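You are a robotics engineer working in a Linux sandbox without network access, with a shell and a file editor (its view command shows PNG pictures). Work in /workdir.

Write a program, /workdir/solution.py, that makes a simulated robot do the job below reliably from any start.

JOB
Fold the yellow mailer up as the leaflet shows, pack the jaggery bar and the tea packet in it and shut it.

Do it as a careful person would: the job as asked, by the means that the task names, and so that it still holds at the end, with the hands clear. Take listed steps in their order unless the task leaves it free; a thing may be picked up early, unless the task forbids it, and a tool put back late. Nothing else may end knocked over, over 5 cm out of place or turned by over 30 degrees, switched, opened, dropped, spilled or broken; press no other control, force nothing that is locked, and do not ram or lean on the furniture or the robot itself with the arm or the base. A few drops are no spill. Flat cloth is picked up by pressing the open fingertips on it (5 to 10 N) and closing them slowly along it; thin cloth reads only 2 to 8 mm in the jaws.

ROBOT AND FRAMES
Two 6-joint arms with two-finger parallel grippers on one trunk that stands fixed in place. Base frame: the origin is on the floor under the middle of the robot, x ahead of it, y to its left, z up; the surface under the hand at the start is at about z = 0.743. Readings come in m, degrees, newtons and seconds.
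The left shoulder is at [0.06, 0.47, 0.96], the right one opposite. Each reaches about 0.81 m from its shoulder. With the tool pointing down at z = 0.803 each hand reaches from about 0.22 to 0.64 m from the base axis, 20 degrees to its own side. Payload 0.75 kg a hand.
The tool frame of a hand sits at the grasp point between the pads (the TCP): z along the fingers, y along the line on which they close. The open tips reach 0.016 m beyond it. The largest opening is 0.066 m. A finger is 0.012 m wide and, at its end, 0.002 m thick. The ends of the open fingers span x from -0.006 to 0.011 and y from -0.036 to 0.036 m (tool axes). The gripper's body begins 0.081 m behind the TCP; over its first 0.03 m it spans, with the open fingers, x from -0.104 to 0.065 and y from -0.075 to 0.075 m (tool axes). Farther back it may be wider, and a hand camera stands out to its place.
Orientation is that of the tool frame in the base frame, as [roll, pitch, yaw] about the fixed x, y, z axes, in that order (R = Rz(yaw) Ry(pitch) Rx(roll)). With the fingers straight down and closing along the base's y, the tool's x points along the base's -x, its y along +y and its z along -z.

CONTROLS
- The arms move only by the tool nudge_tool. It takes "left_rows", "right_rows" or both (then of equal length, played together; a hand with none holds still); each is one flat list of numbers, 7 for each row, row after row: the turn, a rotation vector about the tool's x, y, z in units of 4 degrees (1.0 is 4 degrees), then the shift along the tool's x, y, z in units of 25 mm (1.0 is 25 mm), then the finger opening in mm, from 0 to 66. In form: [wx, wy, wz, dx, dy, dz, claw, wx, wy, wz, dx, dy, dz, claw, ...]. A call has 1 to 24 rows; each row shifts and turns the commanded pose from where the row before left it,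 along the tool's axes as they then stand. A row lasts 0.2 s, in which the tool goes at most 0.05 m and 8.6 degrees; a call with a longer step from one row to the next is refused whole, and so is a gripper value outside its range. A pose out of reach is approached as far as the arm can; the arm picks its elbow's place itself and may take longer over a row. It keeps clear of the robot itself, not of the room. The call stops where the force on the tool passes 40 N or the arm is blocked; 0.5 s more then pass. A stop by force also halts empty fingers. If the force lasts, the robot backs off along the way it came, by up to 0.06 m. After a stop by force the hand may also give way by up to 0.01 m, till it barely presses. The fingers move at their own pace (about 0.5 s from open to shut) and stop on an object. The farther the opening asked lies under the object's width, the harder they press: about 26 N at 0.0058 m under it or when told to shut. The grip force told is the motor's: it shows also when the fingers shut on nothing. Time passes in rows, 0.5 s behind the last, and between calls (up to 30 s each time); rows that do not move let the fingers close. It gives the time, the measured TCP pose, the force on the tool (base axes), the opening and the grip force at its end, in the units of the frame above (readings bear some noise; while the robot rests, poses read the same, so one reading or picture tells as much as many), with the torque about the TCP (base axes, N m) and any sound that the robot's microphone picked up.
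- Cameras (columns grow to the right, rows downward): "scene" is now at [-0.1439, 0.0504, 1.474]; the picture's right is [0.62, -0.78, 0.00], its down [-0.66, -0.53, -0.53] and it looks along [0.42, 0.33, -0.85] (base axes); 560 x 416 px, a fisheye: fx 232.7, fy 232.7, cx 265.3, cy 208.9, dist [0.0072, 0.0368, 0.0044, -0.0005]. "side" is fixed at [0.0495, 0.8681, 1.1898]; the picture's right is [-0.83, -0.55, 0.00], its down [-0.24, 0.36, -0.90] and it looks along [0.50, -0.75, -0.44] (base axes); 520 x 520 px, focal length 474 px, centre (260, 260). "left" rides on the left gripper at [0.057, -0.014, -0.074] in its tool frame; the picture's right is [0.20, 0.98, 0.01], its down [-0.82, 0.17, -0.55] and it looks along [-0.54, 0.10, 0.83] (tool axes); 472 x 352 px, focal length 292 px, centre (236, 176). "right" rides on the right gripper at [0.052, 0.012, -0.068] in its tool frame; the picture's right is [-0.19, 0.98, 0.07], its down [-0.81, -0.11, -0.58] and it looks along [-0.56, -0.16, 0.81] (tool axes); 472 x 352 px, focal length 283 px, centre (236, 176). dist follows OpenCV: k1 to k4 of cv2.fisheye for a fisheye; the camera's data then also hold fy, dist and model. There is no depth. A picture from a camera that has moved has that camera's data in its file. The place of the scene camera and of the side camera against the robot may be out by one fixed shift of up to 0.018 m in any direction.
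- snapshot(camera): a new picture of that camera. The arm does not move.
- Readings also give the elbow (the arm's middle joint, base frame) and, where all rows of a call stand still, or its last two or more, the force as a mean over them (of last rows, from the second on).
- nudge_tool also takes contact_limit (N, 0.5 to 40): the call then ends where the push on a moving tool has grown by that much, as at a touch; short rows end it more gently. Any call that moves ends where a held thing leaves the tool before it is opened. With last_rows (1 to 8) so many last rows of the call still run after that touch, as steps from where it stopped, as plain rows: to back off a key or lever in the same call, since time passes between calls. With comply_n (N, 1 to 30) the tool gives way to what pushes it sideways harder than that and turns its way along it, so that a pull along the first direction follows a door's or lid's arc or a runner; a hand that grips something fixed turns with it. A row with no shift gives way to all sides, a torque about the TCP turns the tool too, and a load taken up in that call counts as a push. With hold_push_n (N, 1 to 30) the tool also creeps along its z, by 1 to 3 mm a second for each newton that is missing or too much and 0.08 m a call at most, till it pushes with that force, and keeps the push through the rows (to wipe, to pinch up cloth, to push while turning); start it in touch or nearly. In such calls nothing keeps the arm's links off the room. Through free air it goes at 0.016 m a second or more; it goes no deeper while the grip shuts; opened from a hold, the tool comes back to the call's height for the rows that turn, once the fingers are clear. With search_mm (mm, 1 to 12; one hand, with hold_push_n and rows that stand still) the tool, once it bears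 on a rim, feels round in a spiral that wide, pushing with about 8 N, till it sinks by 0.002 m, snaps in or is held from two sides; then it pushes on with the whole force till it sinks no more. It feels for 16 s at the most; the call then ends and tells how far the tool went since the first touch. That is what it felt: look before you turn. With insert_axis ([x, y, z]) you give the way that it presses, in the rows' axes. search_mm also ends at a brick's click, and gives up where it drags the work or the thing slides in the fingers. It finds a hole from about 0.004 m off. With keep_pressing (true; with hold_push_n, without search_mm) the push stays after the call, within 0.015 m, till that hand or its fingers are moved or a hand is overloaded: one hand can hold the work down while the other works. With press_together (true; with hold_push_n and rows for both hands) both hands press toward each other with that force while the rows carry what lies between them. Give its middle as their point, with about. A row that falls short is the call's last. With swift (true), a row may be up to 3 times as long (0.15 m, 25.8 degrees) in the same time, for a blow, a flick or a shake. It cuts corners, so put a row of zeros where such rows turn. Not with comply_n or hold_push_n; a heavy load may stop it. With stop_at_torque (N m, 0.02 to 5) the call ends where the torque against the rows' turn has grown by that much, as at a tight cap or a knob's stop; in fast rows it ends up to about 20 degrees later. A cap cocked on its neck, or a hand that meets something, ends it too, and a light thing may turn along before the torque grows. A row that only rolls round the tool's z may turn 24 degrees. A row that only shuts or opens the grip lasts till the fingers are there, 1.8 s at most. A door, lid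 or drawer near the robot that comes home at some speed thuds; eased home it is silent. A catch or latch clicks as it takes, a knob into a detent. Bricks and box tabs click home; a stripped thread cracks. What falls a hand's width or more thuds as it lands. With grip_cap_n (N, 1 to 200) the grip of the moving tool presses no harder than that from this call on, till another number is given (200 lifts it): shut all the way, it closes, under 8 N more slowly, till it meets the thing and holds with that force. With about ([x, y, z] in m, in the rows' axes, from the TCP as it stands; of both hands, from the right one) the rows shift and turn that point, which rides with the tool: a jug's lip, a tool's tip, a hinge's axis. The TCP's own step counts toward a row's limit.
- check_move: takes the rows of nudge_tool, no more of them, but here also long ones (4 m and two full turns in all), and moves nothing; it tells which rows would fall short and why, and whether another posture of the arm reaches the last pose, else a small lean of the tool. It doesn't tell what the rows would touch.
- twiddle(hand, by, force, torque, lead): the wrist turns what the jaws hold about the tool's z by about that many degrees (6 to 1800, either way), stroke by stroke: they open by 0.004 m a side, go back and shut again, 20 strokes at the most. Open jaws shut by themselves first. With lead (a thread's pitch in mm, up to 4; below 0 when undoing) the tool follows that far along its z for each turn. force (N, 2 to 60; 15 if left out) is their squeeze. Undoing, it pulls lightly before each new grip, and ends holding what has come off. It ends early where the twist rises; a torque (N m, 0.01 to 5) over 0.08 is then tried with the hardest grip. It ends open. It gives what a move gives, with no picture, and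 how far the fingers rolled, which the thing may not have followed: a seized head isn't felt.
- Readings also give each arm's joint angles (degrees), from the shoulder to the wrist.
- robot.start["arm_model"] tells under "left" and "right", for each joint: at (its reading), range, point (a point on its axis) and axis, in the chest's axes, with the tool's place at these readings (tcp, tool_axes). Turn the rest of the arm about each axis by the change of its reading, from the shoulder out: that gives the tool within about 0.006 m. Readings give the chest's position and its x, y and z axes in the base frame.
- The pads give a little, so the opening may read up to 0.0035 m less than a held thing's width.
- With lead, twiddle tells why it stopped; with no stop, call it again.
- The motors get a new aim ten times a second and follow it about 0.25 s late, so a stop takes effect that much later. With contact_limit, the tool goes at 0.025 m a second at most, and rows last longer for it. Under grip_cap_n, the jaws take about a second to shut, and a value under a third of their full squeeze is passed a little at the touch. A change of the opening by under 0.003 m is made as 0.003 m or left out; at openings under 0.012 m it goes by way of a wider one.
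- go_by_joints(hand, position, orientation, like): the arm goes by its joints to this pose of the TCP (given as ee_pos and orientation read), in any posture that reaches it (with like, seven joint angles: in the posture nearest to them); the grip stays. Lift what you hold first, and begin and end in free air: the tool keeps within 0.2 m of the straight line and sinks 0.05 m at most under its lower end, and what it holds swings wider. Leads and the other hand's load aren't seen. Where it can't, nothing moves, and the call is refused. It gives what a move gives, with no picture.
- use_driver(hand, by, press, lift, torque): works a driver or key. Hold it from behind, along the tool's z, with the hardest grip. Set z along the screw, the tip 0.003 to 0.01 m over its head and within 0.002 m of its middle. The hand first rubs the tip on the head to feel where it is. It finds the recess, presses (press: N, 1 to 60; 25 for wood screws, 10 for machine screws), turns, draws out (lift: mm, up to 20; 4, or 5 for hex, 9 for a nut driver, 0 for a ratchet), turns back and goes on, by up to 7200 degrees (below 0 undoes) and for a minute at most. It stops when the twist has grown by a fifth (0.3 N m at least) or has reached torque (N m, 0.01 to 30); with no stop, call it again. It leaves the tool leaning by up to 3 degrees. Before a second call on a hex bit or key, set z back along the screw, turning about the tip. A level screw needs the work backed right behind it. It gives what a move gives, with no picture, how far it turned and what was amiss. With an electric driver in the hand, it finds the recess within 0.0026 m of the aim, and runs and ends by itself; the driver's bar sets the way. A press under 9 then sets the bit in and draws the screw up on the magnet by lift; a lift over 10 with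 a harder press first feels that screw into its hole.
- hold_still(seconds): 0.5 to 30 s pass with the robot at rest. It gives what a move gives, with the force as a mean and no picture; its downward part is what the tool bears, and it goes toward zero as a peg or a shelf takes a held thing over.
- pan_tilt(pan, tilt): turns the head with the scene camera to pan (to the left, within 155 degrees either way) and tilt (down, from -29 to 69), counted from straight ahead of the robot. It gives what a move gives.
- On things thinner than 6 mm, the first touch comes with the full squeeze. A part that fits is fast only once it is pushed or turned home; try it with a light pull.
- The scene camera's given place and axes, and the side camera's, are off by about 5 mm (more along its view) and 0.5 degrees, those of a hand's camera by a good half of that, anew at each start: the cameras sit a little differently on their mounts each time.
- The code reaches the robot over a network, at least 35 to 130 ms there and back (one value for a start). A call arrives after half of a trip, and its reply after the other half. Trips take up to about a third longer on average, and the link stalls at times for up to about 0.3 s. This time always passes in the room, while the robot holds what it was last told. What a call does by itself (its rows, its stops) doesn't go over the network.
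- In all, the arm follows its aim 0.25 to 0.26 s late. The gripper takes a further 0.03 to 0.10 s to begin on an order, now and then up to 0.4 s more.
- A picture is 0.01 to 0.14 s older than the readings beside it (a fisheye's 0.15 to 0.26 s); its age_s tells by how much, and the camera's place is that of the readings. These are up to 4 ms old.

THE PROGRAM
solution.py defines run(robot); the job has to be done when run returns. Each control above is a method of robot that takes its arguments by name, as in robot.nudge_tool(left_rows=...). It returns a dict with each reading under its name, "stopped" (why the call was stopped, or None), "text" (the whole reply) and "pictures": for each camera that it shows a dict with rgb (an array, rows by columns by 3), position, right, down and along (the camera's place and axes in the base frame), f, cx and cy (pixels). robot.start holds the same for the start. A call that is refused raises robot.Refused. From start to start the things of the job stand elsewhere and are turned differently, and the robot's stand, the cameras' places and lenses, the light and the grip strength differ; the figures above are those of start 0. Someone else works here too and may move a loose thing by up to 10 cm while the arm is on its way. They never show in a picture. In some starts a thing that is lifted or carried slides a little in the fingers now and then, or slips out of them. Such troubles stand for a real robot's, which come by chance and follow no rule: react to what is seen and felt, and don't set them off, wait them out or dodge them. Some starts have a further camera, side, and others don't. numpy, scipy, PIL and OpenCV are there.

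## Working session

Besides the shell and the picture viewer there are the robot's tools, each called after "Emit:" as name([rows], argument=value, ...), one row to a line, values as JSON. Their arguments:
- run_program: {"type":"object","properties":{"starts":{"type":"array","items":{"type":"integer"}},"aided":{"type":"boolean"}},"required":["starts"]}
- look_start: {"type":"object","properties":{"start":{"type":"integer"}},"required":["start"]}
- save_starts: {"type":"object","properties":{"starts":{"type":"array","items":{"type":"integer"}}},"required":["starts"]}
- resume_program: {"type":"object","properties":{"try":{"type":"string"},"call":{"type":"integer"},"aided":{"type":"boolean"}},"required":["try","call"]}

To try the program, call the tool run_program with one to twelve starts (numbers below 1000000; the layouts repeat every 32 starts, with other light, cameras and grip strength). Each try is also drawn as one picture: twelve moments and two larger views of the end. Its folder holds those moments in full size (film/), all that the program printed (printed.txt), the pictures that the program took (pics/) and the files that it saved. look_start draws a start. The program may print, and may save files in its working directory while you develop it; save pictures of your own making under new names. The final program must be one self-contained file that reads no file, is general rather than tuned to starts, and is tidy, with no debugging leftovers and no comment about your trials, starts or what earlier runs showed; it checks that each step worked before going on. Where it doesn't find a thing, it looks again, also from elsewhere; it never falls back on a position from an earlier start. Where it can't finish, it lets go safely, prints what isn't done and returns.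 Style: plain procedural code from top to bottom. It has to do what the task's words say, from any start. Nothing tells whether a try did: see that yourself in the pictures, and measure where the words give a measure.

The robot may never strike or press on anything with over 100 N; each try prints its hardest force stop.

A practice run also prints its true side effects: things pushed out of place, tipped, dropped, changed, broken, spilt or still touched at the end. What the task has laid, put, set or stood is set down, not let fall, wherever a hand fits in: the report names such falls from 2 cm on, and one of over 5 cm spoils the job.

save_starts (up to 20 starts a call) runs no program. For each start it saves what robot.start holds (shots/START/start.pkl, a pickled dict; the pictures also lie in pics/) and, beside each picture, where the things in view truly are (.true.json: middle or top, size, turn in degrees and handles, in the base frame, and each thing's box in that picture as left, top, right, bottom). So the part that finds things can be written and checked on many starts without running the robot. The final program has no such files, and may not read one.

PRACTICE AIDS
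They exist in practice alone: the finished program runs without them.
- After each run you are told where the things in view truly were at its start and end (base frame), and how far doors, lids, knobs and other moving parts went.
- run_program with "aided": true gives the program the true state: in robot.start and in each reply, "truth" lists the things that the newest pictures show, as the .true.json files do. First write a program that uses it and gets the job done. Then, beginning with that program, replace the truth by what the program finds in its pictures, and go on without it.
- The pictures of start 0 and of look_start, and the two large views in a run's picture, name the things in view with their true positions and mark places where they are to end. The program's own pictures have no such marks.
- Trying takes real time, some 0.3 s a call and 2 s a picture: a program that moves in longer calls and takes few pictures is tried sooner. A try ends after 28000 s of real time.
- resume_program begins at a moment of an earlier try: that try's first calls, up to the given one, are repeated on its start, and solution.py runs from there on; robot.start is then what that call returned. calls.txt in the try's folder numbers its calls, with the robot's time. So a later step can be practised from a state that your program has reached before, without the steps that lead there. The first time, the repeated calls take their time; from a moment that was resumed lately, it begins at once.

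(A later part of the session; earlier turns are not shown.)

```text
truly, at the start (base frame, m): yellow mailer middle [0.402, 0.293, 0.739], turned -96.0 degrees; jaggery bar middle [0.497, -0.049, 0.752], turned 94.0 degrees; yellow mailer inside top [0.406, 0.292, 0.741], turned -96.0 degrees; tea packet middle [0.42, -0.095, 0.752], turned -93.0 degrees; parcel tray middle [0.458, -0.076, 0.744], turned -56.0 degrees; yellow mailer left front ear middle [0.325, 0.418, 0.739], turned to -0.0 degrees (shut 90.0, open 0.0); yellow mailer front wall middle [0.311, 0.302, 0.739], turned to 0.0 degrees (shut 90.0, open 0.0); yellow mailer right inner wall middle [0.381, 0.097, 0.739], turned to 0.0 degrees (shut 90.0, open 0.0); yellow mailer left outer wall middle [0.416, 0.418, 0.739], turned to -0.0 degrees (shut 90.0, open 0.0); yellow mailer left wall top middle [0.419, 0.454, 0.739], turned to 0.0 degrees (shut 90.0, open 0.0); yellow mailer right wall top middle [0.385, 0.132, 0.739], turned to 0.0 degrees (shut 90.0, open 0.0); yellow mailer left inner wall middle [0.423, 0.489, 0.739], turned to 0.0 degrees (shut 90.0, open 0.0); yellow mailer left back ear middle [0.504, 0.399, 0.739], turned to 0.0 degrees (shut 90.0, open 0.0); yellow mailer back wall middle [0.493, 0.283, 0.739], turned to -0.0 degrees (shut 90.0, open 0.0); yellow mailer right front ear middle [0.3, 0.187, 0.739], turned to -0.0 degrees (shut 90.0, open 0.0); yellow mailer right outer wall middle [0.389, 0.167, 0.739], turned to -0.0 degrees (shut 90.0, open 0.0)
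truly, at the end (base frame, m): yellow mailer middle [0.331, 0.067, 0.739], turned 0.0 degrees; jaggery bar middle [0.333, 0.083, 0.751], turned 2.0 degrees; yellow mailer inside top [0.331, 0.071, 0.741], turned 0.0 degrees; tea packet middle [0.333, 0.086, 0.771], turned 1.0 degrees; yellow mailer back wall middle [0.331, 0.125, 0.772], turned to 91.2 degrees (shut 90.0, open 0.0); yellow mailer right back ear middle [0.421, 0.099, 0.77], turned to 89.5 degrees (shut 90.0, open 0.0); yellow mailer left back ear middle [0.241, 0.099, 0.77], turned to 89.5 degrees (shut 90.0, open 0.0); yellow mailer lid middle [0.331, 0.067, 0.802], turned to 91.1 degrees (shut 90.0, open 0.0); napkin middle [0.671, -0.281, 0.761], its own corners [[0.67, -0.262, 0.738], [0.669, -0.381, 0.746], [0.707, -0.394, 0.738], [0.736, -0.158, 0.738]], 30% lying open; yellow mailer right wall top middle [0.421, 0.067, 0.805], turned to 80.3 degrees (shut 90.0, open 0.0); yellow mailer left wall top middle [0.241, 0.067, 0.805], turned to 79.3 degrees (shut 90.0, open 0.0); yellow mailer right lid wing middle [0.41, 0.068, 0.778], turned to 97.8 degrees (shut 90.0, open 0.0); yellow mailer left lid wing middle [0.255, 0.067, 0.778], turned to 103.2 degrees (shut 90.0, open 0.0); yellow mailer right inner wall middle [0.418, 0.067, 0.773], turned to 99.0 degrees (shut 90.0, open 0.0); yellow mailer left inner wall middle [0.245, 0.067, 0.773], turned to 100.0 degrees (shut 90.0, open 0.0); yellow mailer right outer wall middle [0.425, 0.067, 0.772], turned to 89.7 degrees (shut 90.0, open 0.0)
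truly, parts that move: yellow mailer left front ear turns from 90 (shut) to 0 (open) degrees: -0 at the start, -0 to 172 on the way, 89.5 at the end; yellow mailer front wall turns from 90 (shut) to 0 (open) degrees: 0 at the start, 0 to 103.5 on the way, 89.2 at the end; yellow mailer right inner wall turns from 90 (shut) to 0 (open) degrees: 0 at the start, 0 to 110.6 on the way, 99 at the end; yellow mailer left outer wall turns from 90 (shut) to 0 (open) degrees: -0 at the start, -0 to 90.4 on the way, 89.7 at the end; yellow mailer left wall top turns from 90 (shut) to 0 (open) degrees: 0 at the start, -0.1 to 97.5 on the way, 79.3 at the end; yellow mailer right wall top turns from 90 (shut) to 0 (open) degrees: 0 at the start, -0.4 to 97.9 on the way, 80.3 at the end; yellow mailer left inner wall turns from 90 (shut) to 0 (open) degrees: 0 at the start, -0.1 to 111.2 on the way, 100 at the end; yellow mailer left back ear turns from 90 (shut) to 0 (open) degrees: 0 at the start, -40.8 to 172 on the way, 89.5 at the end
The mailer is folded, packed and shut.

start 315298: the program ran to its end; ended at 893 s after 455 calls; force stops 0; side effects: none; picture: runs/073_start315298/film.png
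truly, at the start (base frame, m): yellow mailer middle [0.277, 0.146, 0.734], turned -73.0 degrees; jaggery bar middle [0.36, -0.178, 0.746], turned -166.0 degrees; yellow mailer inside top [0.281, 0.147, 0.736], turned -73.0 degrees; tea packet middle [0.364, -0.289, 0.746], turned -1.0 degrees; yellow mailer back wall middle [0.365, 0.173, 0.734], turned to -0.0 degrees (shut 90.0, open 0.0); yellow mailer lid middle [0.451, 0.199, 0.734], turned to -0.0 degrees (shut 90.0, open 0.0); yellow mailer right back ear middle [0.398, 0.061, 0.734], turned to 0.0 degrees (shut 90.0, open 0.0); yellow mailer right lid wing middle [0.483, 0.098, 0.734], turned to 0.0 degrees (shut 90.0, open 0.0); yellow mailer left back ear middle [0.33, 0.284, 0.734], turned to 0.0 degrees (shut 90.0, open 0.0); yellow mailer left lid wing middle [0.42, 0.301, 0.734], turned to 0.0 degrees (shut 90.0, open 0.0); yellow mailer right outer wall middle [0.314, 0.026, 0.734], turned to -0.0 degrees (shut 90.0, open 0.0); yellow mailer tuck flap middle [0.533, 0.225, 0.734], turned to -0.0 degrees (shut 90.0, open 0.0); yellow mailer left outer wall middle [0.24, 0.267, 0.734], turned to -0.0 degrees (shut 90.0, open 0.0); yellow mailer right wall top middle [0.325, -0.009, 0.734], turned to 0.0 degrees (shut 90.0, open 0.0); yellow mailer front wall middle [0.19, 0.119, 0.734], turned to 0.0 degrees (shut 90.0, open 0.0); parcel tray middle [0.366, -0.238, 0.739], turned -175.0 degrees
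truly, at the end (base frame, m): yellow mailer middle [0.359, 0.05, 0.734], turned 2.0 degrees; jaggery bar middle [0.358, 0.067, 0.745], turned 2.0 degrees; yellow mailer inside top [0.359, 0.054, 0.736], turned 2.0 degrees; tea packet middle [0.362, 0.071, 0.764], turned 2.0 degrees; napkin middle [0.51, -0.44, 0.756], its own corners [[0.511, -0.422, 0.733], [0.497, -0.54, 0.741], [0.533, -0.557, 0.733], [0.588, -0.325, 0.733]], 30% lying open; parcel tray middle [0.366, -0.238, 0.739], turned -175.0 degrees; yellow mailer back wall middle [0.358, 0.108, 0.767], turned to 91.2 degrees (shut 90.0, open 0.0); yellow mailer left back ear middle [0.268, 0.079, 0.765], turned to 89.5 degrees (shut 90.0, open 0.0); yellow mailer right back ear middle [0.448, 0.085, 0.765], turned to 89.5 degrees (shut 90.0, open 0.0)
truly, parts that move: yellow mailer back wall turns from 90 (shut) to 0 (open) degrees: -0 at the start, -0 to 153.2 on the way, 91.2 at the end; yellow mailer lid turns from 90 (shut) to 0 (open) degrees: -0 at the start, -46.4 to 91.2 on the way, 91.1 at the end; yellow mailer right back ear turns from 90 (shut) to 0 (open) degrees: 0 at the start, -48.8 to 172 on the way, 89.5 at the end; yellow mailer right lid wing turns from 90 (shut) to 0 (open) degrees: 0 at the start, 0 to 172 on the way, 98.3 at the end; yellow mailer left back ear turns from 90 (shut) to 0 (open) degrees: 0 at the start, -43.6 to 172 on the way, 89.5 at the end; yellow mailer left lid wing turns from 90 (shut) to 0 (open) degrees: 0 at the start, -5.4 to 172 on the way, 103.2 at the end; yellow mailer right outer wall turns from 90 (shut) to 0 (open) degrees: -0 at the start, -0 to 90.4 on the way, 89.7 at the end; yellow mailer tuck flap turns from 90 (shut) to 0 (open) degrees: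 -0 at the start, -0.4 to 122.6 on the way, 88.5 at the end
The mailer is folded, packed and shut.

start 618437: the program ran to its end; ended at 878 s after 453 calls; force stops 0; side effects: none; picture: runs/073_start618437/film.png
truly, at the start (base frame, m): yellow mailer middle [0.358, 0.086, 0.742], turned -58.0 degrees; jaggery bar middle [0.478, -0.24, 0.754], turned -112.0 degrees; yellow mailer inside top [0.361, 0.088, 0.743], turned -58.0 degrees; tea packet middle [0.568, -0.257, 0.755], turned -105.0 degrees; yellow mailer front wall middle [0.28, 0.038, 0.742], turned to 0.0 degrees (shut 90.0, open 0.0); yellow mailer back wall middle [0.435, 0.135, 0.742], turned to -0.0 degrees (shut 90.0, open 0.0); yellow mailer left outer wall middle [0.29, 0.193, 0.742], turned to -0.0 degrees (shut 90.0, open 0.0); yellow mailer right outer wall middle [0.425, -0.02, 0.742], turned to -0.0 degrees (shut 90.0, open 0.0); yellow mailer left front ear middle [0.219, 0.137, 0.742], turned to -0.0 degrees (shut 90.0, open 0.0); yellow mailer right front ear middle [0.343, -0.06, 0.742], turned to -0.0 degrees (shut 90.0, open 0.0); yellow mailer left back ear middle [0.372, 0.233, 0.742], turned to 0.0 degrees (shut 90.0, open 0.0); yellow mailer left wall top middle [0.271, 0.223, 0.742], turned to 0.0 degrees (shut 90.0, open 0.0); yellow mailer right back ear middle [0.496, 0.036, 0.742], turned to 0.0 degrees (shut 90.0, open 0.0); yellow mailer right wall top middle [0.444, -0.051, 0.742], turned to 0.0 degrees (shut 90.0, open 0.0); yellow mailer left inner wall middle [0.253, 0.253, 0.742], turned to 0.0 degrees (shut 90.0, open 0.0); yellow mailer lid middle [0.511, 0.183, 0.742], turned to -0.0 degrees (shut 90.0, open 0.0)
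truly, at the end (base frame, m): yellow mailer middle [0.359, 0.05, 0.742], turned 0.0 degrees; jaggery bar middle [0.359, 0.07, 0.754], turned 0.0 degrees; yellow mailer inside top [0.359, 0.054, 0.743], turned 0.0 degrees; tea packet middle [0.36, 0.07, 0.774], turned 0.0 degrees; parcel tray middle [0.533, -0.242, 0.746], turned 71.0 degrees; napkin middle [0.655, -0.448, 0.763], its own corners [[0.655, -0.429, 0.741], [0.652, -0.548, 0.749], [0.69, -0.562, 0.741], [0.723, -0.326, 0.741]], 30% lying open; yellow mailer back wall middle [0.359, 0.109, 0.775], turned to 91.2 degrees (shut 90.0, open 0.0); yellow mailer left back ear middle [0.269, 0.083, 0.773], turned to 89.5 degrees (shut 90.0, open 0.0); yellow mailer right back ear middle [0.45, 0.082, 0.773], turned to 89.5 degrees (shut 90.0, open 0.0); yellow mailer lid middle [0.359, 0.051, 0.805], turned to 91.1 degrees (shut 90.0, open 0.0)
truly, parts that move: yellow mailer front wall turns from 90 (shut) to 0 (open) degrees: 0 at the start, 0 to 101.3 on the way, 89.2 at the end; yellow mailer back wall turns from 90 (shut) to 0 (open) degrees: -0 at the start, -0 to 152.3 on the way, 91.2 at the end; yellow mailer left outer wall turns from 90 (shut) to 0 (open) degrees: -0 at the start, -0.3 to 90.4 on the way, 89.7 at the end; yellow mailer right outer wall turns from 90 (shut) to 0 (open) degrees: -0 at the start, -0 to 90.4 on the way, 89.7 at the end; yellow mailer left front ear turns from 90 (shut) to 0 (open) degrees: -0 at the start, -0 to 172 on the way, 89.5 at the end; yellow mailer right front ear turns from 90 (shut) to 0 (open) degrees: -0 at the start, -0 to 172 on the way, 89.5 at the end; yellow mailer left back ear turns from 90 (shut) to 0 (open) degrees: 0 at the start, -40.2 to 172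 on the way, 89.5 at the end; yellow mailer left wall top turns from 90 (shut) to 0 (open) degrees: 0 at the start, 0 to 97.9 on the way, 80 at the end
The mailer is folded, packed and shut.

start 80397: the program ran to its end; ended at 905 s after 466 calls; force stops 0; side effects: none; picture: runs/073_start80397/film.png
truly, at the start (base frame, m): yellow mailer middle [0.283, 0.037, 0.739], turned -95.0 degrees; jaggery bar middle [0.353, -0.371, 0.752], turned 44.0 degrees; yellow mailer inside top [0.287, 0.037, 0.74], turned -95.0 degrees; tea packet middle [0.322, -0.287, 0.751], turned -142.0 degrees; yellow mailer back wall middle [0.374, 0.029, 0.739], turned to -0.0 degrees (shut 90.0, open 0.0); parcel tray middle [0.335, -0.323, 0.743], turned 30.0 degrees; yellow mailer lid middle [0.464, 0.02, 0.739], turned to -0.0 degrees (shut 90.0, open 0.0); yellow mailer left back ear middle [0.383, 0.144, 0.739], turned to 0.0 degrees (shut 90.0, open 0.0); yellow mailer right back ear middle [0.362, -0.087, 0.739], turned to 0.0 degrees (shut 90.0, open 0.0); yellow mailer left outer wall middle [0.295, 0.162, 0.739], turned to -0.0 degrees (shut 90.0, open 0.0); yellow mailer right outer wall middle [0.271, -0.088, 0.739], turned to -0.0 degrees (shut 90.0, open 0.0); yellow mailer left lid wing middle [0.474, 0.126, 0.739], turned to 0.0 degrees (shut 90.0, open 0.0); yellow mailer right lid wing middle [0.454, -0.085, 0.739], turned to 0.0 degrees (shut 90.0, open 0.0); yellow mailer front wall middle [0.192, 0.045, 0.739], turned to 0.0 degrees (shut 90.0, open 0.0); napkin middle [0.472, -0.56, 0.76], its own corners [[0.475, -0.541, 0.738], [0.45, -0.658, 0.746], [0.485, -0.678, 0.738], [0.561, -0.453, 0.738]], 30% lying open; yellow mailer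 left wall top middle [0.298, 0.198, 0.739], turned to 0.0 degrees (shut 90.0, open 0.0)
truly, at the end (base frame, m): yellow mailer middle [0.362, 0.05, 0.739], turned 0.0 degrees; jaggery bar middle [0.363, 0.068, 0.751], turned -179.0 degrees; yellow mailer inside top [0.362, 0.054, 0.74], turned 0.0 degrees; tea packet middle [0.365, 0.068, 0.772], turned 0.0 degrees; napkin middle [0.472, -0.56, 0.76], its own corners [[0.475, -0.541, 0.738], [0.45, -0.658, 0.746], [0.485, -0.678, 0.738], [0.561, -0.453, 0.738]], 30% lying open; parcel tray middle [0.335, -0.323, 0.743], turned 30.0 degrees; yellow mailer back wall middle [0.362, 0.109, 0.772], turned to 91.2 degrees (shut 90.0, open 0.0); yellow mailer left back ear middle [0.272, 0.082, 0.77], turned to 89.5 degrees (shut 90.0, open 0.0); yellow mailer right back ear middle [0.452, 0.082, 0.77], turned to 89.5 degrees (shut 90.0, open 0.0); yellow mailer lid middle [0.362, 0.05, 0.802], turned to 91.1 degrees (shut 90.0, open 0.0); yellow mailer left wall top middle [0.272, 0.05, 0.805], turned to 79.7 degrees (shut 90.0, open 0.0)
truly, parts that move: yellow mailer back wall turns from 90 (shut) to 0 (open) degrees: -0 at the start, -0 to 151.9 on the way, 91.2 at the end; yellow mailer lid turns from 90 (shut) to 0 (open) degrees: -0 at the start, -43.7 to 91.2 on the way, 91.1 at the end; yellow mailer left back ear turns from 90 (shut) to 0 (open) degrees: 0 at the start, -39.8 to 172 on the way, 89.5 at the end; yellow mailer right back ear turns from 90 (shut) to 0 (open) degrees: 0 at the start, -44 to 172 on the way, 89.5 at the end; yellow mailer left outer wall turns from 90 (shut) to 0 (open) degrees: -0 at the start, -0.2 to 90.4 on the way, 89.7 at the end; yellow mailer right outer wall turns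 from 90 (shut) to 0 (open) degrees: -0 at the start, -0 to 90.4 on the way, 89.7 at the end; yellow mailer left lid wing turns from 90 (shut) to 0 (open) degrees: 0 at the start, -6 to 172 on the way, 103.2 at the end; yellow mailer right lid wing turns from 90 (shut) to 0 (open) degrees: 0 at the start, 0 to 172 on the way, 98.7 at the end
The mailer is folded, packed and shut.

start 514097: the program ran to its end; ended at 913 s after 453 calls; force stops 0; side effects: none; picture: runs/073_start514097/film.png
truly, at the start (base frame, m): yellow mailer middle [0.356, 0.093, 0.74], turned -79.0 degrees; jaggery bar middle [0.399, -0.267, 0.752], turned -132.0 degrees; yellow mailer inside top [0.36, 0.094, 0.742], turned -79.0 degrees; tea packet middle [0.394, -0.362, 0.753], turned -2.0 degrees; yellow mailer front wall middle [0.267, 0.075, 0.74], turned to 0.0 degrees (shut 90.0, open 0.0); parcel tray middle [0.403, -0.309, 0.745], turned 168.0 degrees; yellow mailer right front ear middle [0.291, -0.039, 0.74], turned to -0.0 degrees (shut 90.0, open 0.0); yellow mailer right outer wall middle [0.381, -0.03, 0.74], turned to -0.0 degrees (shut 90.0, open 0.0); yellow mailer left front ear middle [0.245, 0.189, 0.74], turned to -0.0 degrees (shut 90.0, open 0.0); yellow mailer right inner wall middle [0.395, -0.1, 0.74], turned to 0.0 degrees (shut 90.0, open 0.0); yellow mailer right wall top middle [0.388, -0.065, 0.74], turned to 0.0 degrees (shut 90.0, open 0.0); yellow mailer left outer wall middle [0.331, 0.217, 0.74], turned to -0.0 degrees (shut 90.0, open 0.0); yellow mailer back wall middle [0.446, 0.111, 0.74], turned to -0.0 degrees (shut 90.0, open 0.0); yellow mailer right back ear middle [0.468, -0.003, 0.74], turned to 0.0 degrees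 (shut 90.0, open 0.0); yellow mailer left wall top middle [0.324, 0.252, 0.74], turned to 0.0 degrees (shut 90.0, open 0.0); yellow mailer left back ear middle [0.422, 0.225, 0.74], turned to 0.0 degrees (shut 90.0, open 0.0)
truly, at the end (base frame, m): yellow mailer middle [0.365, 0.05, 0.74], turned 0.0 degrees; jaggery bar middle [0.365, 0.068, 0.751], turned 0.0 degrees; yellow mailer inside top [0.365, 0.054, 0.742], turned 0.0 degrees; tea packet middle [0.368, 0.07, 0.771], turned 0.0 degrees; parcel tray middle [0.403, -0.309, 0.745], turned 168.0 degrees; napkin middle [0.541, -0.491, 0.762], its own corners [[0.543, -0.473, 0.739], [0.523, -0.59, 0.747], [0.558, -0.609, 0.739], [0.626, -0.381, 0.739]], 30% lying open; yellow mailer back wall middle [0.365, 0.108, 0.773], turned to 91.2 degrees (shut 90.0, open 0.0); yellow mailer left back ear middle [0.275, 0.082, 0.771], turned to 89.5 degrees (shut 90.0, open 0.0); yellow mailer right back ear middle [0.455, 0.082, 0.771], turned to 89.5 degrees (shut 90.0, open 0.0); yellow mailer lid middle [0.365, 0.05, 0.803], turned to 91.1 degrees (shut 90.0, open 0.0)
truly, parts that move: yellow mailer front wall turns from 90 (shut) to 0 (open) degrees: 0 at the start, 0 to 102.4 on the way, 89.2 at the end; yellow mailer right front ear turns from 90 (shut) to 0 (open) degrees: -0 at the start, -0 to 172 on the way, 89.5 at the end; yellow mailer right outer wall turns from 90 (shut) to 0 (open) degrees: -0 at the start, -0 to 90.4 on the way, 89.6 at the end; yellow mailer left front ear turns from 90 (shut) to 0 (open) degrees: -0 at the start, -0 to 172 on the way, 89.5 at the end; yellow mailer right inner wall turns from 90 (shut) to 0 (open) degrees: 0 at the start, 0 to 110.2 on the way, 98.4 at the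 end; yellow mailer right wall top turns from 90 (shut) to 0 (open) degrees: 0 at the start, -0.6 to 98 on the way, 80.9 at the end; yellow mailer left outer wall turns from 90 (shut) to 0 (open) degrees: -0 at the start, -0.2 to 90.4 on the way, 89.7 at the end; yellow mailer back wall turns from 90 (shut) to 0 (open) degrees: -0 at the start, -0 to 152.4 on the way, 91.2 at the end
The mailer is folded, packed and shut.

start 427094: the program ran to its end; ended at 926 s after 466 calls; force stops 0; side effects: none; picture: runs/073_start427094/film.png
truly, at the start (base frame, m): yellow mailer middle [0.326, 0.049, 0.751], turned -82.0 degrees; jaggery bar middle [0.306, -0.35, 0.763], turned 163.0 degrees; yellow mailer inside top [0.33, 0.049, 0.753], turned -82.0 degrees; tea packet middle [0.349, -0.274, 0.765], turned 0.0 degrees; yellow mailer back wall middle [0.417, 0.061, 0.751], turned to -0.0 degrees (shut 90.0, open 0.0); yellow mailer right outer wall middle [0.343, -0.076, 0.751], turned to -0.0 degrees (shut 90.0, open 0.0); yellow mailer right back ear middle [0.431, -0.055, 0.751], turned to 0.0 degrees (shut 90.0, open 0.0); yellow mailer front wall middle [0.236, 0.036, 0.751], turned to 0.0 degrees (shut 90.0, open 0.0); yellow mailer right wall top middle [0.348, -0.112, 0.751], turned to 0.0 degrees (shut 90.0, open 0.0); yellow mailer right front ear middle [0.252, -0.079, 0.751], turned to -0.0 degrees (shut 90.0, open 0.0); yellow mailer right inner wall middle [0.352, -0.147, 0.751], turned to 0.0 degrees (shut 90.0, open 0.0); yellow mailer lid middle [0.506, 0.073, 0.751], turned to -0.0 degrees (shut 90.0, open 0.0); yellow mailer left outer wall middle [0.309, 0.173, 0.751], turned to -0.0 degrees (shut 90.0, open 0.0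); yellow mailer left back ear middle [0.4, 0.176, 0.751], turned to 0.0 degrees (shut 90.0, open 0.0); yellow mailer right lid wing middle [0.52, -0.032, 0.751], turned to 0.0 degrees (shut 90.0, open 0.0); yellow mailer left front ear middle [0.221, 0.152, 0.751], turned to -0.0 degrees (shut 90.0, open 0.0)
truly, at the end (base frame, m): yellow mailer middle [0.36, 0.049, 0.751], turned 0.0 degrees; jaggery bar middle [0.364, 0.069, 0.762], turned -179.0 degrees; yellow mailer inside top [0.36, 0.053, 0.753], turned 0.0 degrees; tea packet middle [0.36, 0.065, 0.783], turned -180.0 degrees; parcel tray middle [0.334, -0.304, 0.756], turned -13.0 degrees; napkin middle [0.53, -0.529, 0.773], its own corners [[0.534, -0.51, 0.751], [0.508, -0.626, 0.758], [0.542, -0.647, 0.751], [0.62, -0.422, 0.751]], 30% lying open; yellow mailer back wall middle [0.36, 0.107, 0.784], turned to 91.1 degrees (shut 90.0, open 0.0); yellow mailer left back ear middle [0.27, 0.081, 0.782], turned to 89.5 degrees (shut 90.0, open 0.0); yellow mailer right back ear middle [0.45, 0.081, 0.782], turned to 89.5 degrees (shut 90.0, open 0.0); yellow mailer lid middle [0.36, 0.049, 0.814], turned to 91.2 degrees (shut 90.0, open 0.0)
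truly, parts that move: yellow mailer back wall turns from 90 (shut) to 0 (open) degrees: -0 at the start, -0 to 152.2 on the way, 91.1 at the end; yellow mailer right outer wall turns from 90 (shut) to 0 (open) degrees: -0 at the start, -0 to 90.4 on the way, 89.7 at the end; yellow mailer right back ear turns from 90 (shut) to 0 (open) degrees: 0 at the start, -44.9 to 172 on the way, 89.5 at the end; yellow mailer front wall turns from 90 (shut) to 0 (open) degrees: 0 at the start, 0 to 103.3 on the way, 89.3 at the end; yellow mailer right wall top turns from 90 (shut) to 0 (open) degrees: 0 at the start, -0.5 to 98 on the way, 80 at the end; yellow mailer right front ear turns from 90 (shut) to 0 (open) degrees: -0 at the start, -0 to 172 on the way, 89.5 at the end; yellow mailer right inner wall turns from 90 (shut) to 0 (open) degrees: 0 at the start, 0 to 110.7 on the way, 99.2 at the end; yellow mailer lid turns from 90 (shut) to 0 (open) degrees: -0 at the start, -43.6 to 91.2 on the way, 91.2 at the end
The mailer is folded, packed and shut.
```

View /workdir/runs/073_start529752/film.png

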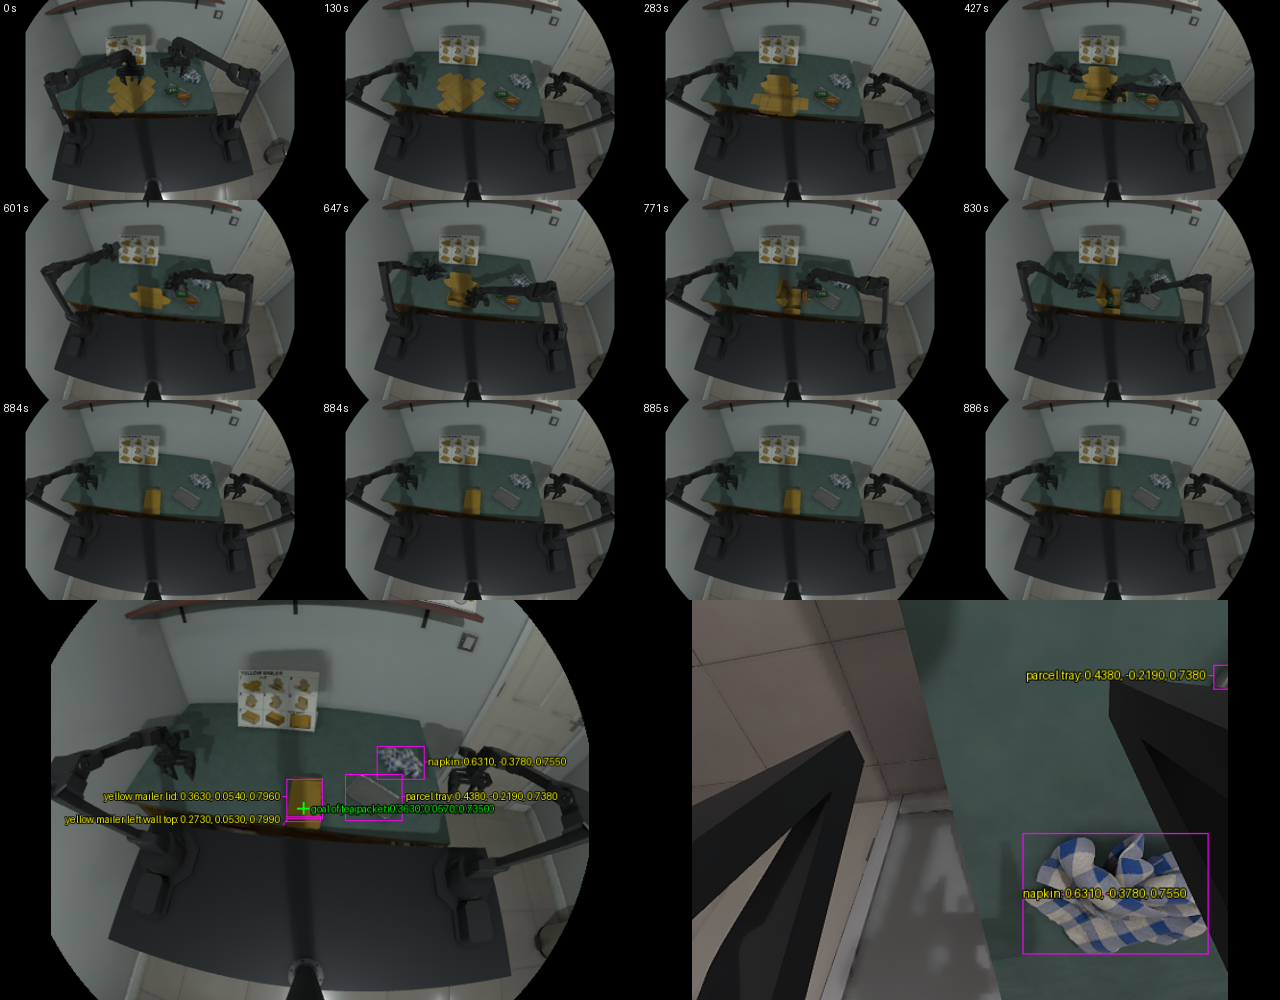

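View /workdir/runs/073_start296586/film.png

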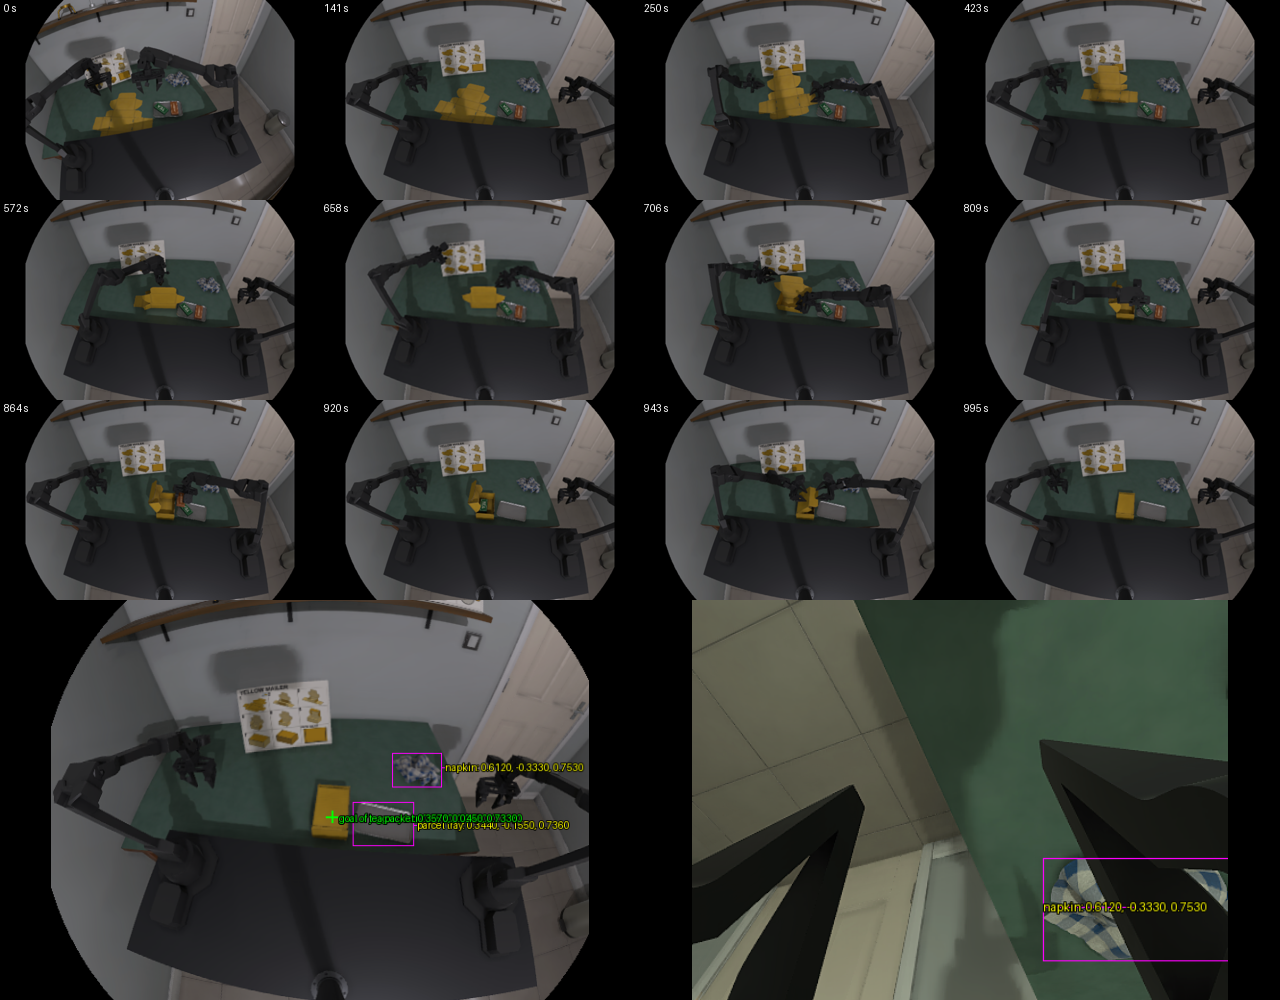

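```bash
cd /workdir; tail -40 runs/073_start529752/calls.txt | cut -c1-260; cat src/h_run.py
```

```text
426 807.6 s nudge_tool
427 811.4 s nudge_tool
428 816.8 s nudge_tool
429 818.2 s nudge_tool
430 818.3 s snapshot
431 818.5 s snapshot
432 824.0 s nudge_tool
433 824.1 s snapshot
434 829.4 s nudge_tool
435 829.5 s snapshot
436 830.6 s nudge_tool
437 831.6 s nudge_tool
438 835.8 s nudge_tool
439 839.0 s nudge_tool
440 839.8 s nudge_tool
441 840.6 s nudge_tool
442 840.7 s snapshot
443 841.8 s nudge_tool
444 845.2 s nudge_tool
445 848.2 s nudge_tool
446 850.1 s nudge_tool
447 853.1 s nudge_tool
448 868.7 s hold_still
449 870.3 s nudge_tool
450 872.1 s nudge_tool
451 873.5 s nudge_tool
452 873.6 s snapshot
453 877.8 s nudge_tool
454 883.0 s nudge_tool
455 883.1 s snapshot
456 883.7 s snapshot
457 883.9 s snapshot
458 884.1 s snapshot
459 884.3 s snapshot
460 884.5 s snapshot
461 884.7 s snapshot
462 885.0 s snapshot
463 885.1 s snapshot
464 885.4 s snapshot
465 885.5 s snapshot
# ---------------------------------------------------------------- the steps of the job

def survey(guesses=({},)):
    """Look over the table with the arms out of the way."""
    for hand in HANDS:
        park(hand)
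    view = look(guesses)
    state["packets"] = {name: find_packet(view, name) for name in state["packets"]}
    map_table(view)
    return view


def get_bearings():
    """Find the blank, and learn from its known outline where the cameras and the fingers truly are."""
    call("pan_tilt", pan=5 + 12 * state["failures"], tilt=55)
    for hand in HANDS:
        park(hand)
    above = take("scene")
    learn_colours([above])
    search_box(add_colours(above), range(-180, 180, 6))
    spreads = {"box": [30, 30, 10], **SPREADS}
    fit([above], spreads, [20, 14, 8, 5])
    views, place = [survey()], state["box"]
    for hand in HANDS:
        own = []
        for q in viewing_postures(hand, 10):
            go_to_posture(hand, q, 66)
            call("hold_still", seconds=0.5)
            own.append(take(hand))
        learn_colours(own)
        views += [add_colours(view) for view in own] + [survey()]
        check(is_at(place, 4), "the blank has been moved")
    fit(views, spreads, [60, 60, 50, 40, 30, 20])
    shares = fit(views, spreads, [20, 12, 8, 5, 3])[:, 0]
    calibrated(shares) #D
    check(np.percentile(shares, 30) > 0.6, "the pictures of the blank do not agree")
    survey()


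def raise_back_wall():
    """Pry the lid's wing off the table, lift the lid by it, and press the back wall's crease."""
    wing, fork = pry_way((182, WING_CREASE), (0, 1), 56.7, 25, -1, 17), fork_way(78 if state["failures"] else 106)
    on_floor, on_side = pin_ways([(-15, -60)], (80, 62, 45), 50, 27), pin_ways([(0, -180)], (80, 62, 45), 45, 27)
    survey(any_of(back=range(0, 100, 5)) if state["failures"] else as_believed())
    make_room([("right", *on_floor), ("right", *on_side), ("left", wing), ("left", fork), ("left", pusher_way(30))],
              (370, 170, 0))
    if fold("back") < 15:
        if fold("left wing") < 25:
            pry(wing, 10)
        approach("left", fork)
        pin(on_floor)
        work("left", fork["hover"], free=True)
        settle("left")
        work("left", fork["under"], 20)
        st('under', 'left', 'right') #D
        work("left", fork["lift"], 70)
        st('forked', 'left') #D
        work("left", fork["leave"], free=True)
        withdraw("right", 0)
        state["folds"].update({"back": 30, "left wing": 9})
        look(any_of(back=range(0, 70, 5)))
        if fold("back") < 15:
            survey([{"left wing": angle} for angle in (0, 40)])
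            raise Trouble("the lid did not come up")
    for _ in range(2):
        if fold("back") < 85:
            pusher = pusher_way(fold("back"))
            pin(on_side)
            approach("left", pusher)
            work("left", pusher["behind"], free=True)
            work("left", pusher["push"], 70)
            work("left", pusher["land"], 15)
            for push in range(12, 50, 3):
                work("left", [pusher_at(150, push=push)])
                if np.linalg.norm(force("left")) > 25:
                    break
            call("hold_still", seconds=12)
            st(f'pressed {push}', 'left') #D
            work("left", pusher["leave"], 80, free=True)
            withdraw("right", 0)
            state["folds"].update({"back": 86, "left back ear": -15, "right back ear": -15})
            look(any_of(back=range(30, 130, 5)))
    check(fold("back") > 75, "the back wall does not stay up")


def raise_front_wall():
    """Pry the front wall off the table at its notch, and bend it up."""
    notch, chisel = pry_way((-HALF_DEPTH, 0), FRONT, 56, 24, 1, 21), chisel_way()
    on_side = pin_ways([(-5, -110), (-5, -128)], (80, 70), 52, 36)
    survey(any_of(front=range(0, 56, 5)))
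    if fold("front") > 35:
        return
    make_room([("right", *on_side), ("left", notch), ("left", chisel)], (465, 185, 0))
    if fold("front") < 10:
        pry(notch, 14)
        state["folds"]["front"] = 6
    approach("left", chisel)
    pin(on_side)
    work("left", chisel["hover"], free=True)
    settle("left")
    work("left", chisel["under"], 15)
    st('under', 'left', 'right') #D
    work("left", chisel["lift"], 40)
    work("left", chisel["take"], 30)
    grip("left", 0)
    st(f'pinched w{width("left"):.1f}', 'left') #D
    check(width("left") > 1, "the front wall did not come up")
    withdraw("right", 130)
    work("left", chisel["bend"])
    work("left", chisel["ease"])
    state["folds"]["front"] = 52
    let_go("left")


def fold_flap(hand, way):
    """Plough a flap round and pinch it flat on its wall."""
    approach(hand, way)
    cut_short("out of reach", work, hand, way["behind"], free=True)
    work(hand, way["plough"], 50)
    st('ploughed', hand) #D
    work(hand, way["flatten"], 25)
    grip(hand, 0, 20)
    st(f'flap shut w{width(hand):.1f}', hand) #D
    check(4 < width(hand) < 14, "a flap did not fold")


def leave_flap(hand, shift=(0, 0, 0)):
    """Open and draw back. A shift of the jaws gives the flap room to spring up between them."""
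    start = arms[hand]["goal"]
    T = frame(state["box"][:3, :3] @ shift) @ start
    move(hand, [(blend(start, T, 0.3), 30), (T, 66), (backed(T, 25), 66), (backed(T, 75), 66)], 50, free=True)


def squeeze(way, speed, **options):
    """Card that gives way in the left hand's jaws can pass for a thing that has dropped out; then go on."""
    for _ in range(3):
        if not cut_short("left the tool", work, "left", way, speed, **options):
            return
        say('  gave way') #D


def roll_side(side):
    """Get under the side's edge while the right hand lifts the mailer, and roll it over the ears."""
    way, held = roll_way(side), arms["right"]["goal"]
    approach("left", way)
    move("right", [(raised(held, 32 * (fold(side + " outer") < 25)), 0)])
    work("left", way["under"], 50, free=True)
    st('under', 'left') #D
    move("right", [(held, 0)], 50)
    work("left", way["roll"], 50)
    st(f'rolled w{width("left"):.0f}', 'left') #D


def press_tabs_home(side):
    """A low pinch brings the tabs over their slots; then the jaws stroke down the wall till the tabs click."""
    squeeze([astride(side, 9, 14)], 20)
    squeeze([astride(side, 9, 0), astride(side, 16, 0)], 10, grip_cap_n=200)
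    st(f'shut w{width("left"):.1f}', 'left') #D
    check(width("left") > 5, "the side did not come up")
    for _ in range(4):
        grip("left", 14)
        work("left", [astride(side, 22, 14)], 30)
        squeeze([astride(side, 22, 0)], 20, grip_cap_n=14)
        for height in (10, 6):
            squeeze([astride(side, height, 0, 20)], 20)
        st(f'down w{width("left"):.1f} g{state["reading"]["left_finger_force"]:.0f}', 'left') #D
        squeeze([astride(side, 8, 0)], 100)
        if state["clicked"]:
            break
    grip("left", 36)
    work("left", [(backed(astride(side, 8, 0)[0], 85), 36)], free=True)


def side_states(side):
    """Flat, sprung back and locked."""
    return [dict(zip((side + " outer", side + " top", side + " inner"), angles))
            for angles in ((0, 0, 0), (25, 5, 5), (51, 35, 68), (90, 80, 100))]


def is_locked(side):
    """The side stands and its tabs were heard, or else it has been pressed home over and over."""
    return fold(side + " outer") > 75 and (state["clicked"] or state["failures"] > 2)


def close_side(side):
    """While the right hand holds the front wall, the left one folds both ears in and rolls the side over them."""
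    for wall in ("front", "back"):
        ear = "%s %s ear" % (side, wall)
        if fold(ear) < 70:
            fold_flap("left", ear_way(side, wall))
            leave_flap("left", (-21, 0, 11) if wall == "back" else (0, 0, 0))
            state["folds"][ear] = 90
    if side == "left":
        hold_wall("left", unbend_way())
        let_go("left", 60, 40)
        state["folds"].update({"back": 90, "left wing": 0})
    roll_side(side)
    press_tabs_home(side)
    state["folds"].update(side_states(side)[-1], back=90)
    let_go("right", 110)
    survey(side_states(side))
    check(is_locked(side), "the %s side's tabs do not hold" % side)
    state["folds"].update(side_states(side)[-1])


def side_tasks(side, hold):
    ways = [dict(roll_way(side), press=[astride(side, 6, 0, 20)]), ear_way(side, "front"), ear_way(side, "back")]
    ways += [unbend_way()] * (side == "left")
    return [("right", hold)] + [("left", way) for way in ways]


def close_left_side():
    """The left hand stands the front wall upright and hands it over to the right one."""
    hold = hold_way("right", 48, -38, 90)
    state["folds"]["front"] = 52
    survey(side_states("left") if state["failures"] else as_believed("back"))
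    if is_locked("left"):
        state["folds"].update(side_states("left")[-1], front=90, back=90)
        return
    lift = hold_way("left", 0, 38)
    room = room_for(side_tasks("left", hold) + [("left", hold_way("left", 0, 38, 90))], {"front": 90})
    carry(find_place(room, (415, 165, 0)), [lift])
    state["folds"]["front"] = 90
    hold_wall("right", hold)
    let_go("left", 80)
    close_side("left")


def close_right_side():
    """The mailer is turned round, so that the left hand can do this side too."""
    hold = hold_way("left", 42, 8)
    if state["failures"]:
        survey(side_states("right"))
    if is_locked("right"):
        state["folds"].update(side_states("right")[-1])
        return
    make_room(side_tasks("right", hold), (385, 55, 175))
    approach("left", dict(wait=[(raised(end_of(ear_way("right", "front")["start"]), 60), 66)]))
    hold_wall("right", hold)
    close_side("right")


def fold_lid_flaps():
    """Fold the tuck flap and both wings, and bend the lid back out of the way of packing."""
    hold = hold_way("right", 42, -8)
    state["folds"]["left wing"] = min(fold("left wing"), 100)
    survey(any_of(lid=(-24, 0), tuck=(0, 30, 60)) if state["failures"] else as_believed("lid"))
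    make_room([("right", hold), ("right", wing_way("right")), ("left", tuck_way()), ("left", wing_way("left"))],
              (380, 150, -5))
    tuck = tuck_way()
    approach("left", tuck)
    hold_wall("right", hold)
    if fold("tuck") < 45:
        work("left", tuck["astride"], free=True)
        grip("left", 0)
        check(width("left") > 1, "the jaws missed the tuck flap")
        work("left", tuck["bend"])
        st('tuck', 'left') #D
        work("left", tuck["ease"])
        let_go("left", 60, 34)
        state["folds"]["tuck"] = 60
        look(as_believed("lid"))

    wing = wing_way("left")
    fold_flap("left", wing)
    grip("left", 0)
    work("left", [(tilted_with_lid(end_of(wing["flatten"]), a), 0) for a in range(-5, -51, -9)])
    call("hold_still", seconds=4)
    work("left", [(tilted_with_lid(end_of(wing["flatten"]), a), 0) for a in (-45, -35, -24)])
    state["folds"].update({"left wing": 172, "lid": -24})
    let_go("right", 110)
    fold_flap("right", wing_way("right"))
    for hand in HANDS:
        leave_flap(hand)
        state["folds"][hand + " wing"] = 100


def choose_grasp(packet, level):
    """The right hand's pose round a packet, and its way with it onto that level in the mailer."""
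    options = []
    for lean, tip, flip, towards in product((0, 18, -20, -35), (0, 10), (1, -1), (0, 180)):
        R = rot_z(np.radians(towards)) @ rot_x(np.radians(-flip * tip)) @ attitude(0, lean, 0)
        grasp, stow = flat_frame(*packet[:3]) @ at((0, 0, PACKET_FOOT + 9), R), stow_way(level + 12, lean, flip)
        margin = min(follow("right", densely(poses))[1] for poses in ([grasp, raised(grasp, 110)], poses_of(stow)))
        options.append((min(margin, 7) - abs(lean) / 20 - tip / 8, grasp, stow))
    say('  grasp', np.argmax([o[0] for o in options]), round(max(o[0] for o in options))) #D
    return max(options, key=lambda option: option[0])[1:]


def overlap(view, name, packet):
    """How well a patch of the packet's colour matches the packet at its place, from 0 to 1."""
    outline = cv2.convexHull(np.int32(project(view["lens"], place_of(view), packet_points(packet))))
    expected, free = filled(view["shape"], outline), robot_depth(view) == FAR
    patches = [filled(view["shape"], cv2.convexHull(patch)) for patch in packet_patches(view, name)]
    return max([(seen & expected & free).sum() / ((seen | expected) & free).sum() for seen in patches], default=0)


def seek_packet(name):
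    """Look closely with the right hand's camera where the packet was seen from above, or else round about."""
    spots = [(430, -200), (400, -60), (560, -130), (330, -300), (540, -330)]
    if state["packets"][name] is not None:
        spots = [state["packets"][name][:2]] * 2 + spots
    for count, spot in enumerate(spots, state["failures"]):
        for _ in range(2):
            middle = np.array([*spot, PACKET_TOP])
            R = poke_at("right", middle)[:3, :3] @ rot_z(np.radians((0, 70, -70)[count % 3]))
            travel("right", [viewing_pose("right", middle, R, 250)], 66)
            call("hold_still", seconds=0.5)
            packet = find_packet(take("right"), name)
            if packet is None:
                break
            if np.linalg.norm(packet[:2] - spot) < 30:
                return packet
            spot = packet[:2]
    raise Trouble("the %s is not seen" % name)


def pack(name):
    """Take a packet with the right hand and set it down in the mailer, on what lies there already."""
    packet, level = seek_packet(name), CARD + 21 * (len(PACKETS) - len(state["packets"]))
    found(name, packet) #D
    grasp, stow = choose_grasp(packet, level)
    opening = min(packet[4] + 14, 66)
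    travel("right", [raised(grasp, 35), grasp], opening)
    settle("right", 1.5)
    check(overlap(take("right"), name, packet) > 0.72, "the %s has been moved" % name)
    move("right", [(grasp, opening)], 60, free=True)
    grip("right", 0, 6)
    held = width("right")
    check(abs(held - packet[4]) < 10, "the jaws missed the %s" % name)
    state["taken at"] = grasp
    move("right", [(raised(grasp, 110), 0)])
    approach("right", stow)
    work("right", stow["over"], free=True)
    settle("right", 2)
    check(width("right") > held - 8, "the %s slipped out" % name)
    work("right", stow["down"], 40)
    st(f'in {held:.1f} {width("right"):.1f}', 'right') #D
    check(width("right") > held - 8, "the %s slipped out" % name)
    grip("right", held + 8)
    del state["packets"][name], state["taken at"]
    work("right", [(T, held + 8) for T, _ in waypoints(stow)[-2::-1]], 60, free=True)


def put_back():
    """Set down a packet that is still in the right hand where it was taken."""
    grasp = state.pop("taken at", None)
    if grasp is not None and width("right") > 15:
        T = arms["right"]["goal"]
        move("right", [(backed(T, max(110 - T[2, 3], 0)), 0)])
        travel("right", [raised(grasp, 60), grasp], 0)
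        move("right", [(raised(grasp, 2), 0)], 40)


def turn_for_packing():
    stows = [stow_way(15, lean, flip) for lean, flip in product((0, -20), (1, -1))]
    make_room([("right", *stows), ("right", steering_way()), ("left", closer_way(-35, 0, 45, 90))], (360, 50, 90))


def pack_goods():
    """Pack what is still outside, and see from above that it has got in."""
    survey()
    turn_for_packing()
    view = survey()
    for name in [name for name in PACKETS if name in state["packets"]]:
        if state["packets"][name] is None and shows_inside(view, name):
            del state["packets"][name]
            continue
        pack(name)
        view = survey()
        if not shows_inside(view, name) and find_packet(view, name) is not None:
            state["packets"][name] = None
            raise Trouble("the %s lies outside the mailer" % name)


def tuck_in():
    """The left hand brings the lid down while the right one steadies the mailer and steers the tuck flap."""
    closing = [closer_at(a, 2) for a in np.linspace(min(fold("lid"), 45) - 6, 45, 9)]
    steering = steering_way()
    approach("left", closer_way(fold("lid") - 14, 45, 90))
    approach("right", steering)
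    work("right", steering["hover"], free=True)
    for hand in HANDS:
        settle(hand, 1.5)
    work("right", steering["press"], 20)
    work("left", closing, 50)
    state["folds"]["lid"] = 43
    st('half', 'left', 'right') #D
    work("right", steering["around"], free=True)
    settle("right", 1.5)
    look(as_believed("lid"))
    work("left", closing[-1:], 30)
    work("right", steering["bend"], 30)
    st('steered', 'left', 'right') #D
    move_together({"left": placed([closer_at(row[0], 3) for row in TUCKING]), "right": placed(steering["tuck"])}, 20)
    st('tucked', 'left', 'right') #D
    work("right", steering["back"], free=True)


def lid_angle():
    """Seen from behind the mailer, the lid's front edge stands out against the table."""
    survey()
    travel("left", [state["box"] @ viewing_pose("left", WALL * UP, attitude(180, 20, 0), 260)], 66)
    call("hold_still", seconds=0.5)
    view = take("left")
    search_folds(view, any_of(lid=range(30, 93, 2)))
    fit([view], {"box": [5, 5, 2], "lid": 5}, [10, 6, 4, 3], 3)
    say('  lid', round(fold("lid")), ang('lid')) #D
    park("left")
    return fold("lid")


def shut_lid():
    """Tuck the lid in, and hold it down till its crease has set."""
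    survey(any_of(lid=range(-30, 91, 6), tuck=(0, 30, 60, 90)) if state["failures"] else as_believed("lid"))
    if fold("lid") < 0:
        turn_for_packing()
    if fold("lid") < 60:
        tuck_in()
    else:
        approach("left", closer_way(fold("lid") - 20, 90))
    work("left", [closer_at(a, push) for a, push in ((76, 3), (84, 4), (90, 5), (90, 15))], 20)
    call("hold_still", seconds=15)
    st('pressed', 'left') #D
    work("left", [closer_at(90), closer_at(86)], 10)
    state["folds"].update({"lid": 90, "tuck": 88})
    withdraw("left", 60, 40)
    withdraw("right", 60, 0)
    look(any_of(lid=range(30, 91, 10)))
    check(lid_angle() > 85, "the lid does not stay shut")


STEPS = (("finding the blank", get_bearings), ("raising the back wall", raise_back_wall),
         ("raising the front wall", raise_front_wall), ("closing the left side", close_left_side),
         ("closing the right side", close_right_side), ("folding the lid's flaps", fold_lid_flaps),
         ("packing the jaggery bar and the tea packet", pack_goods), ("shutting the lid", shut_lid))


def free_hands():
    """Let go of everything safely and draw both hands back."""
    for hand in HANDS:
        try:
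            put_back()
            if pose(hand)[2, 3] < 160 or width(hand) < 20:
                let_go(hand, 80, min(width(hand) + 22, 66))
        except Trouble as trouble:
            print("The %s hand could not draw back: %s" % (hand, trouble))


def begin(robot):
    state.clear()
    state.update(robot=robot, reading=robot.start, box=flat_frame(380, 100, 0), folds=dict.fromkeys(PANELS, 0.0),
                 errors={name: 0 * SPREADS[name] for name in SPREADS}, colours={}, packets=dict.fromkeys(PACKETS),
                 things=cKDTree([-FAR * UP]), step=0, failures=0, clicked=False)
    for hand in HANDS:
        picture = robot.start["pictures"].get(hand) or call("snapshot", camera=hand)["pictures"][hand]
        arms[hand] = dict(arm_with(hand, state["errors"][hand]), opening=min(66.0, width(hand)),
                          mount=inverse(read_pose(hand)) @ stated_place(picture))
        forget_aim(hand)


def run(robot):
    begin(robot)
    resume() #D
    while state["step"] < len(STEPS) and state["failures"] < 6:
        try:
            if not next_step(): return #D
            if state["step"] and state["failures"]:
                cut_short("not seen", look)
            STEPS[state["step"]][1]()
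            state.update(step=state["step"] + 1, failures=0, clicked=False)
        except (Trouble, ValueError, cv2.error) as trouble:
            troubled(trouble) #D
            print("Trouble in %s: %s" % (STEPS[state["step"]][0], trouble))
            state["failures"] += 1
            free_hands()
    left_undone = [what for what, _ in STEPS[state["step"]:]]
    print("Not done: " + ", ".join(left_undone) if left_undone else "The mailer is folded, packed and shut.")
```

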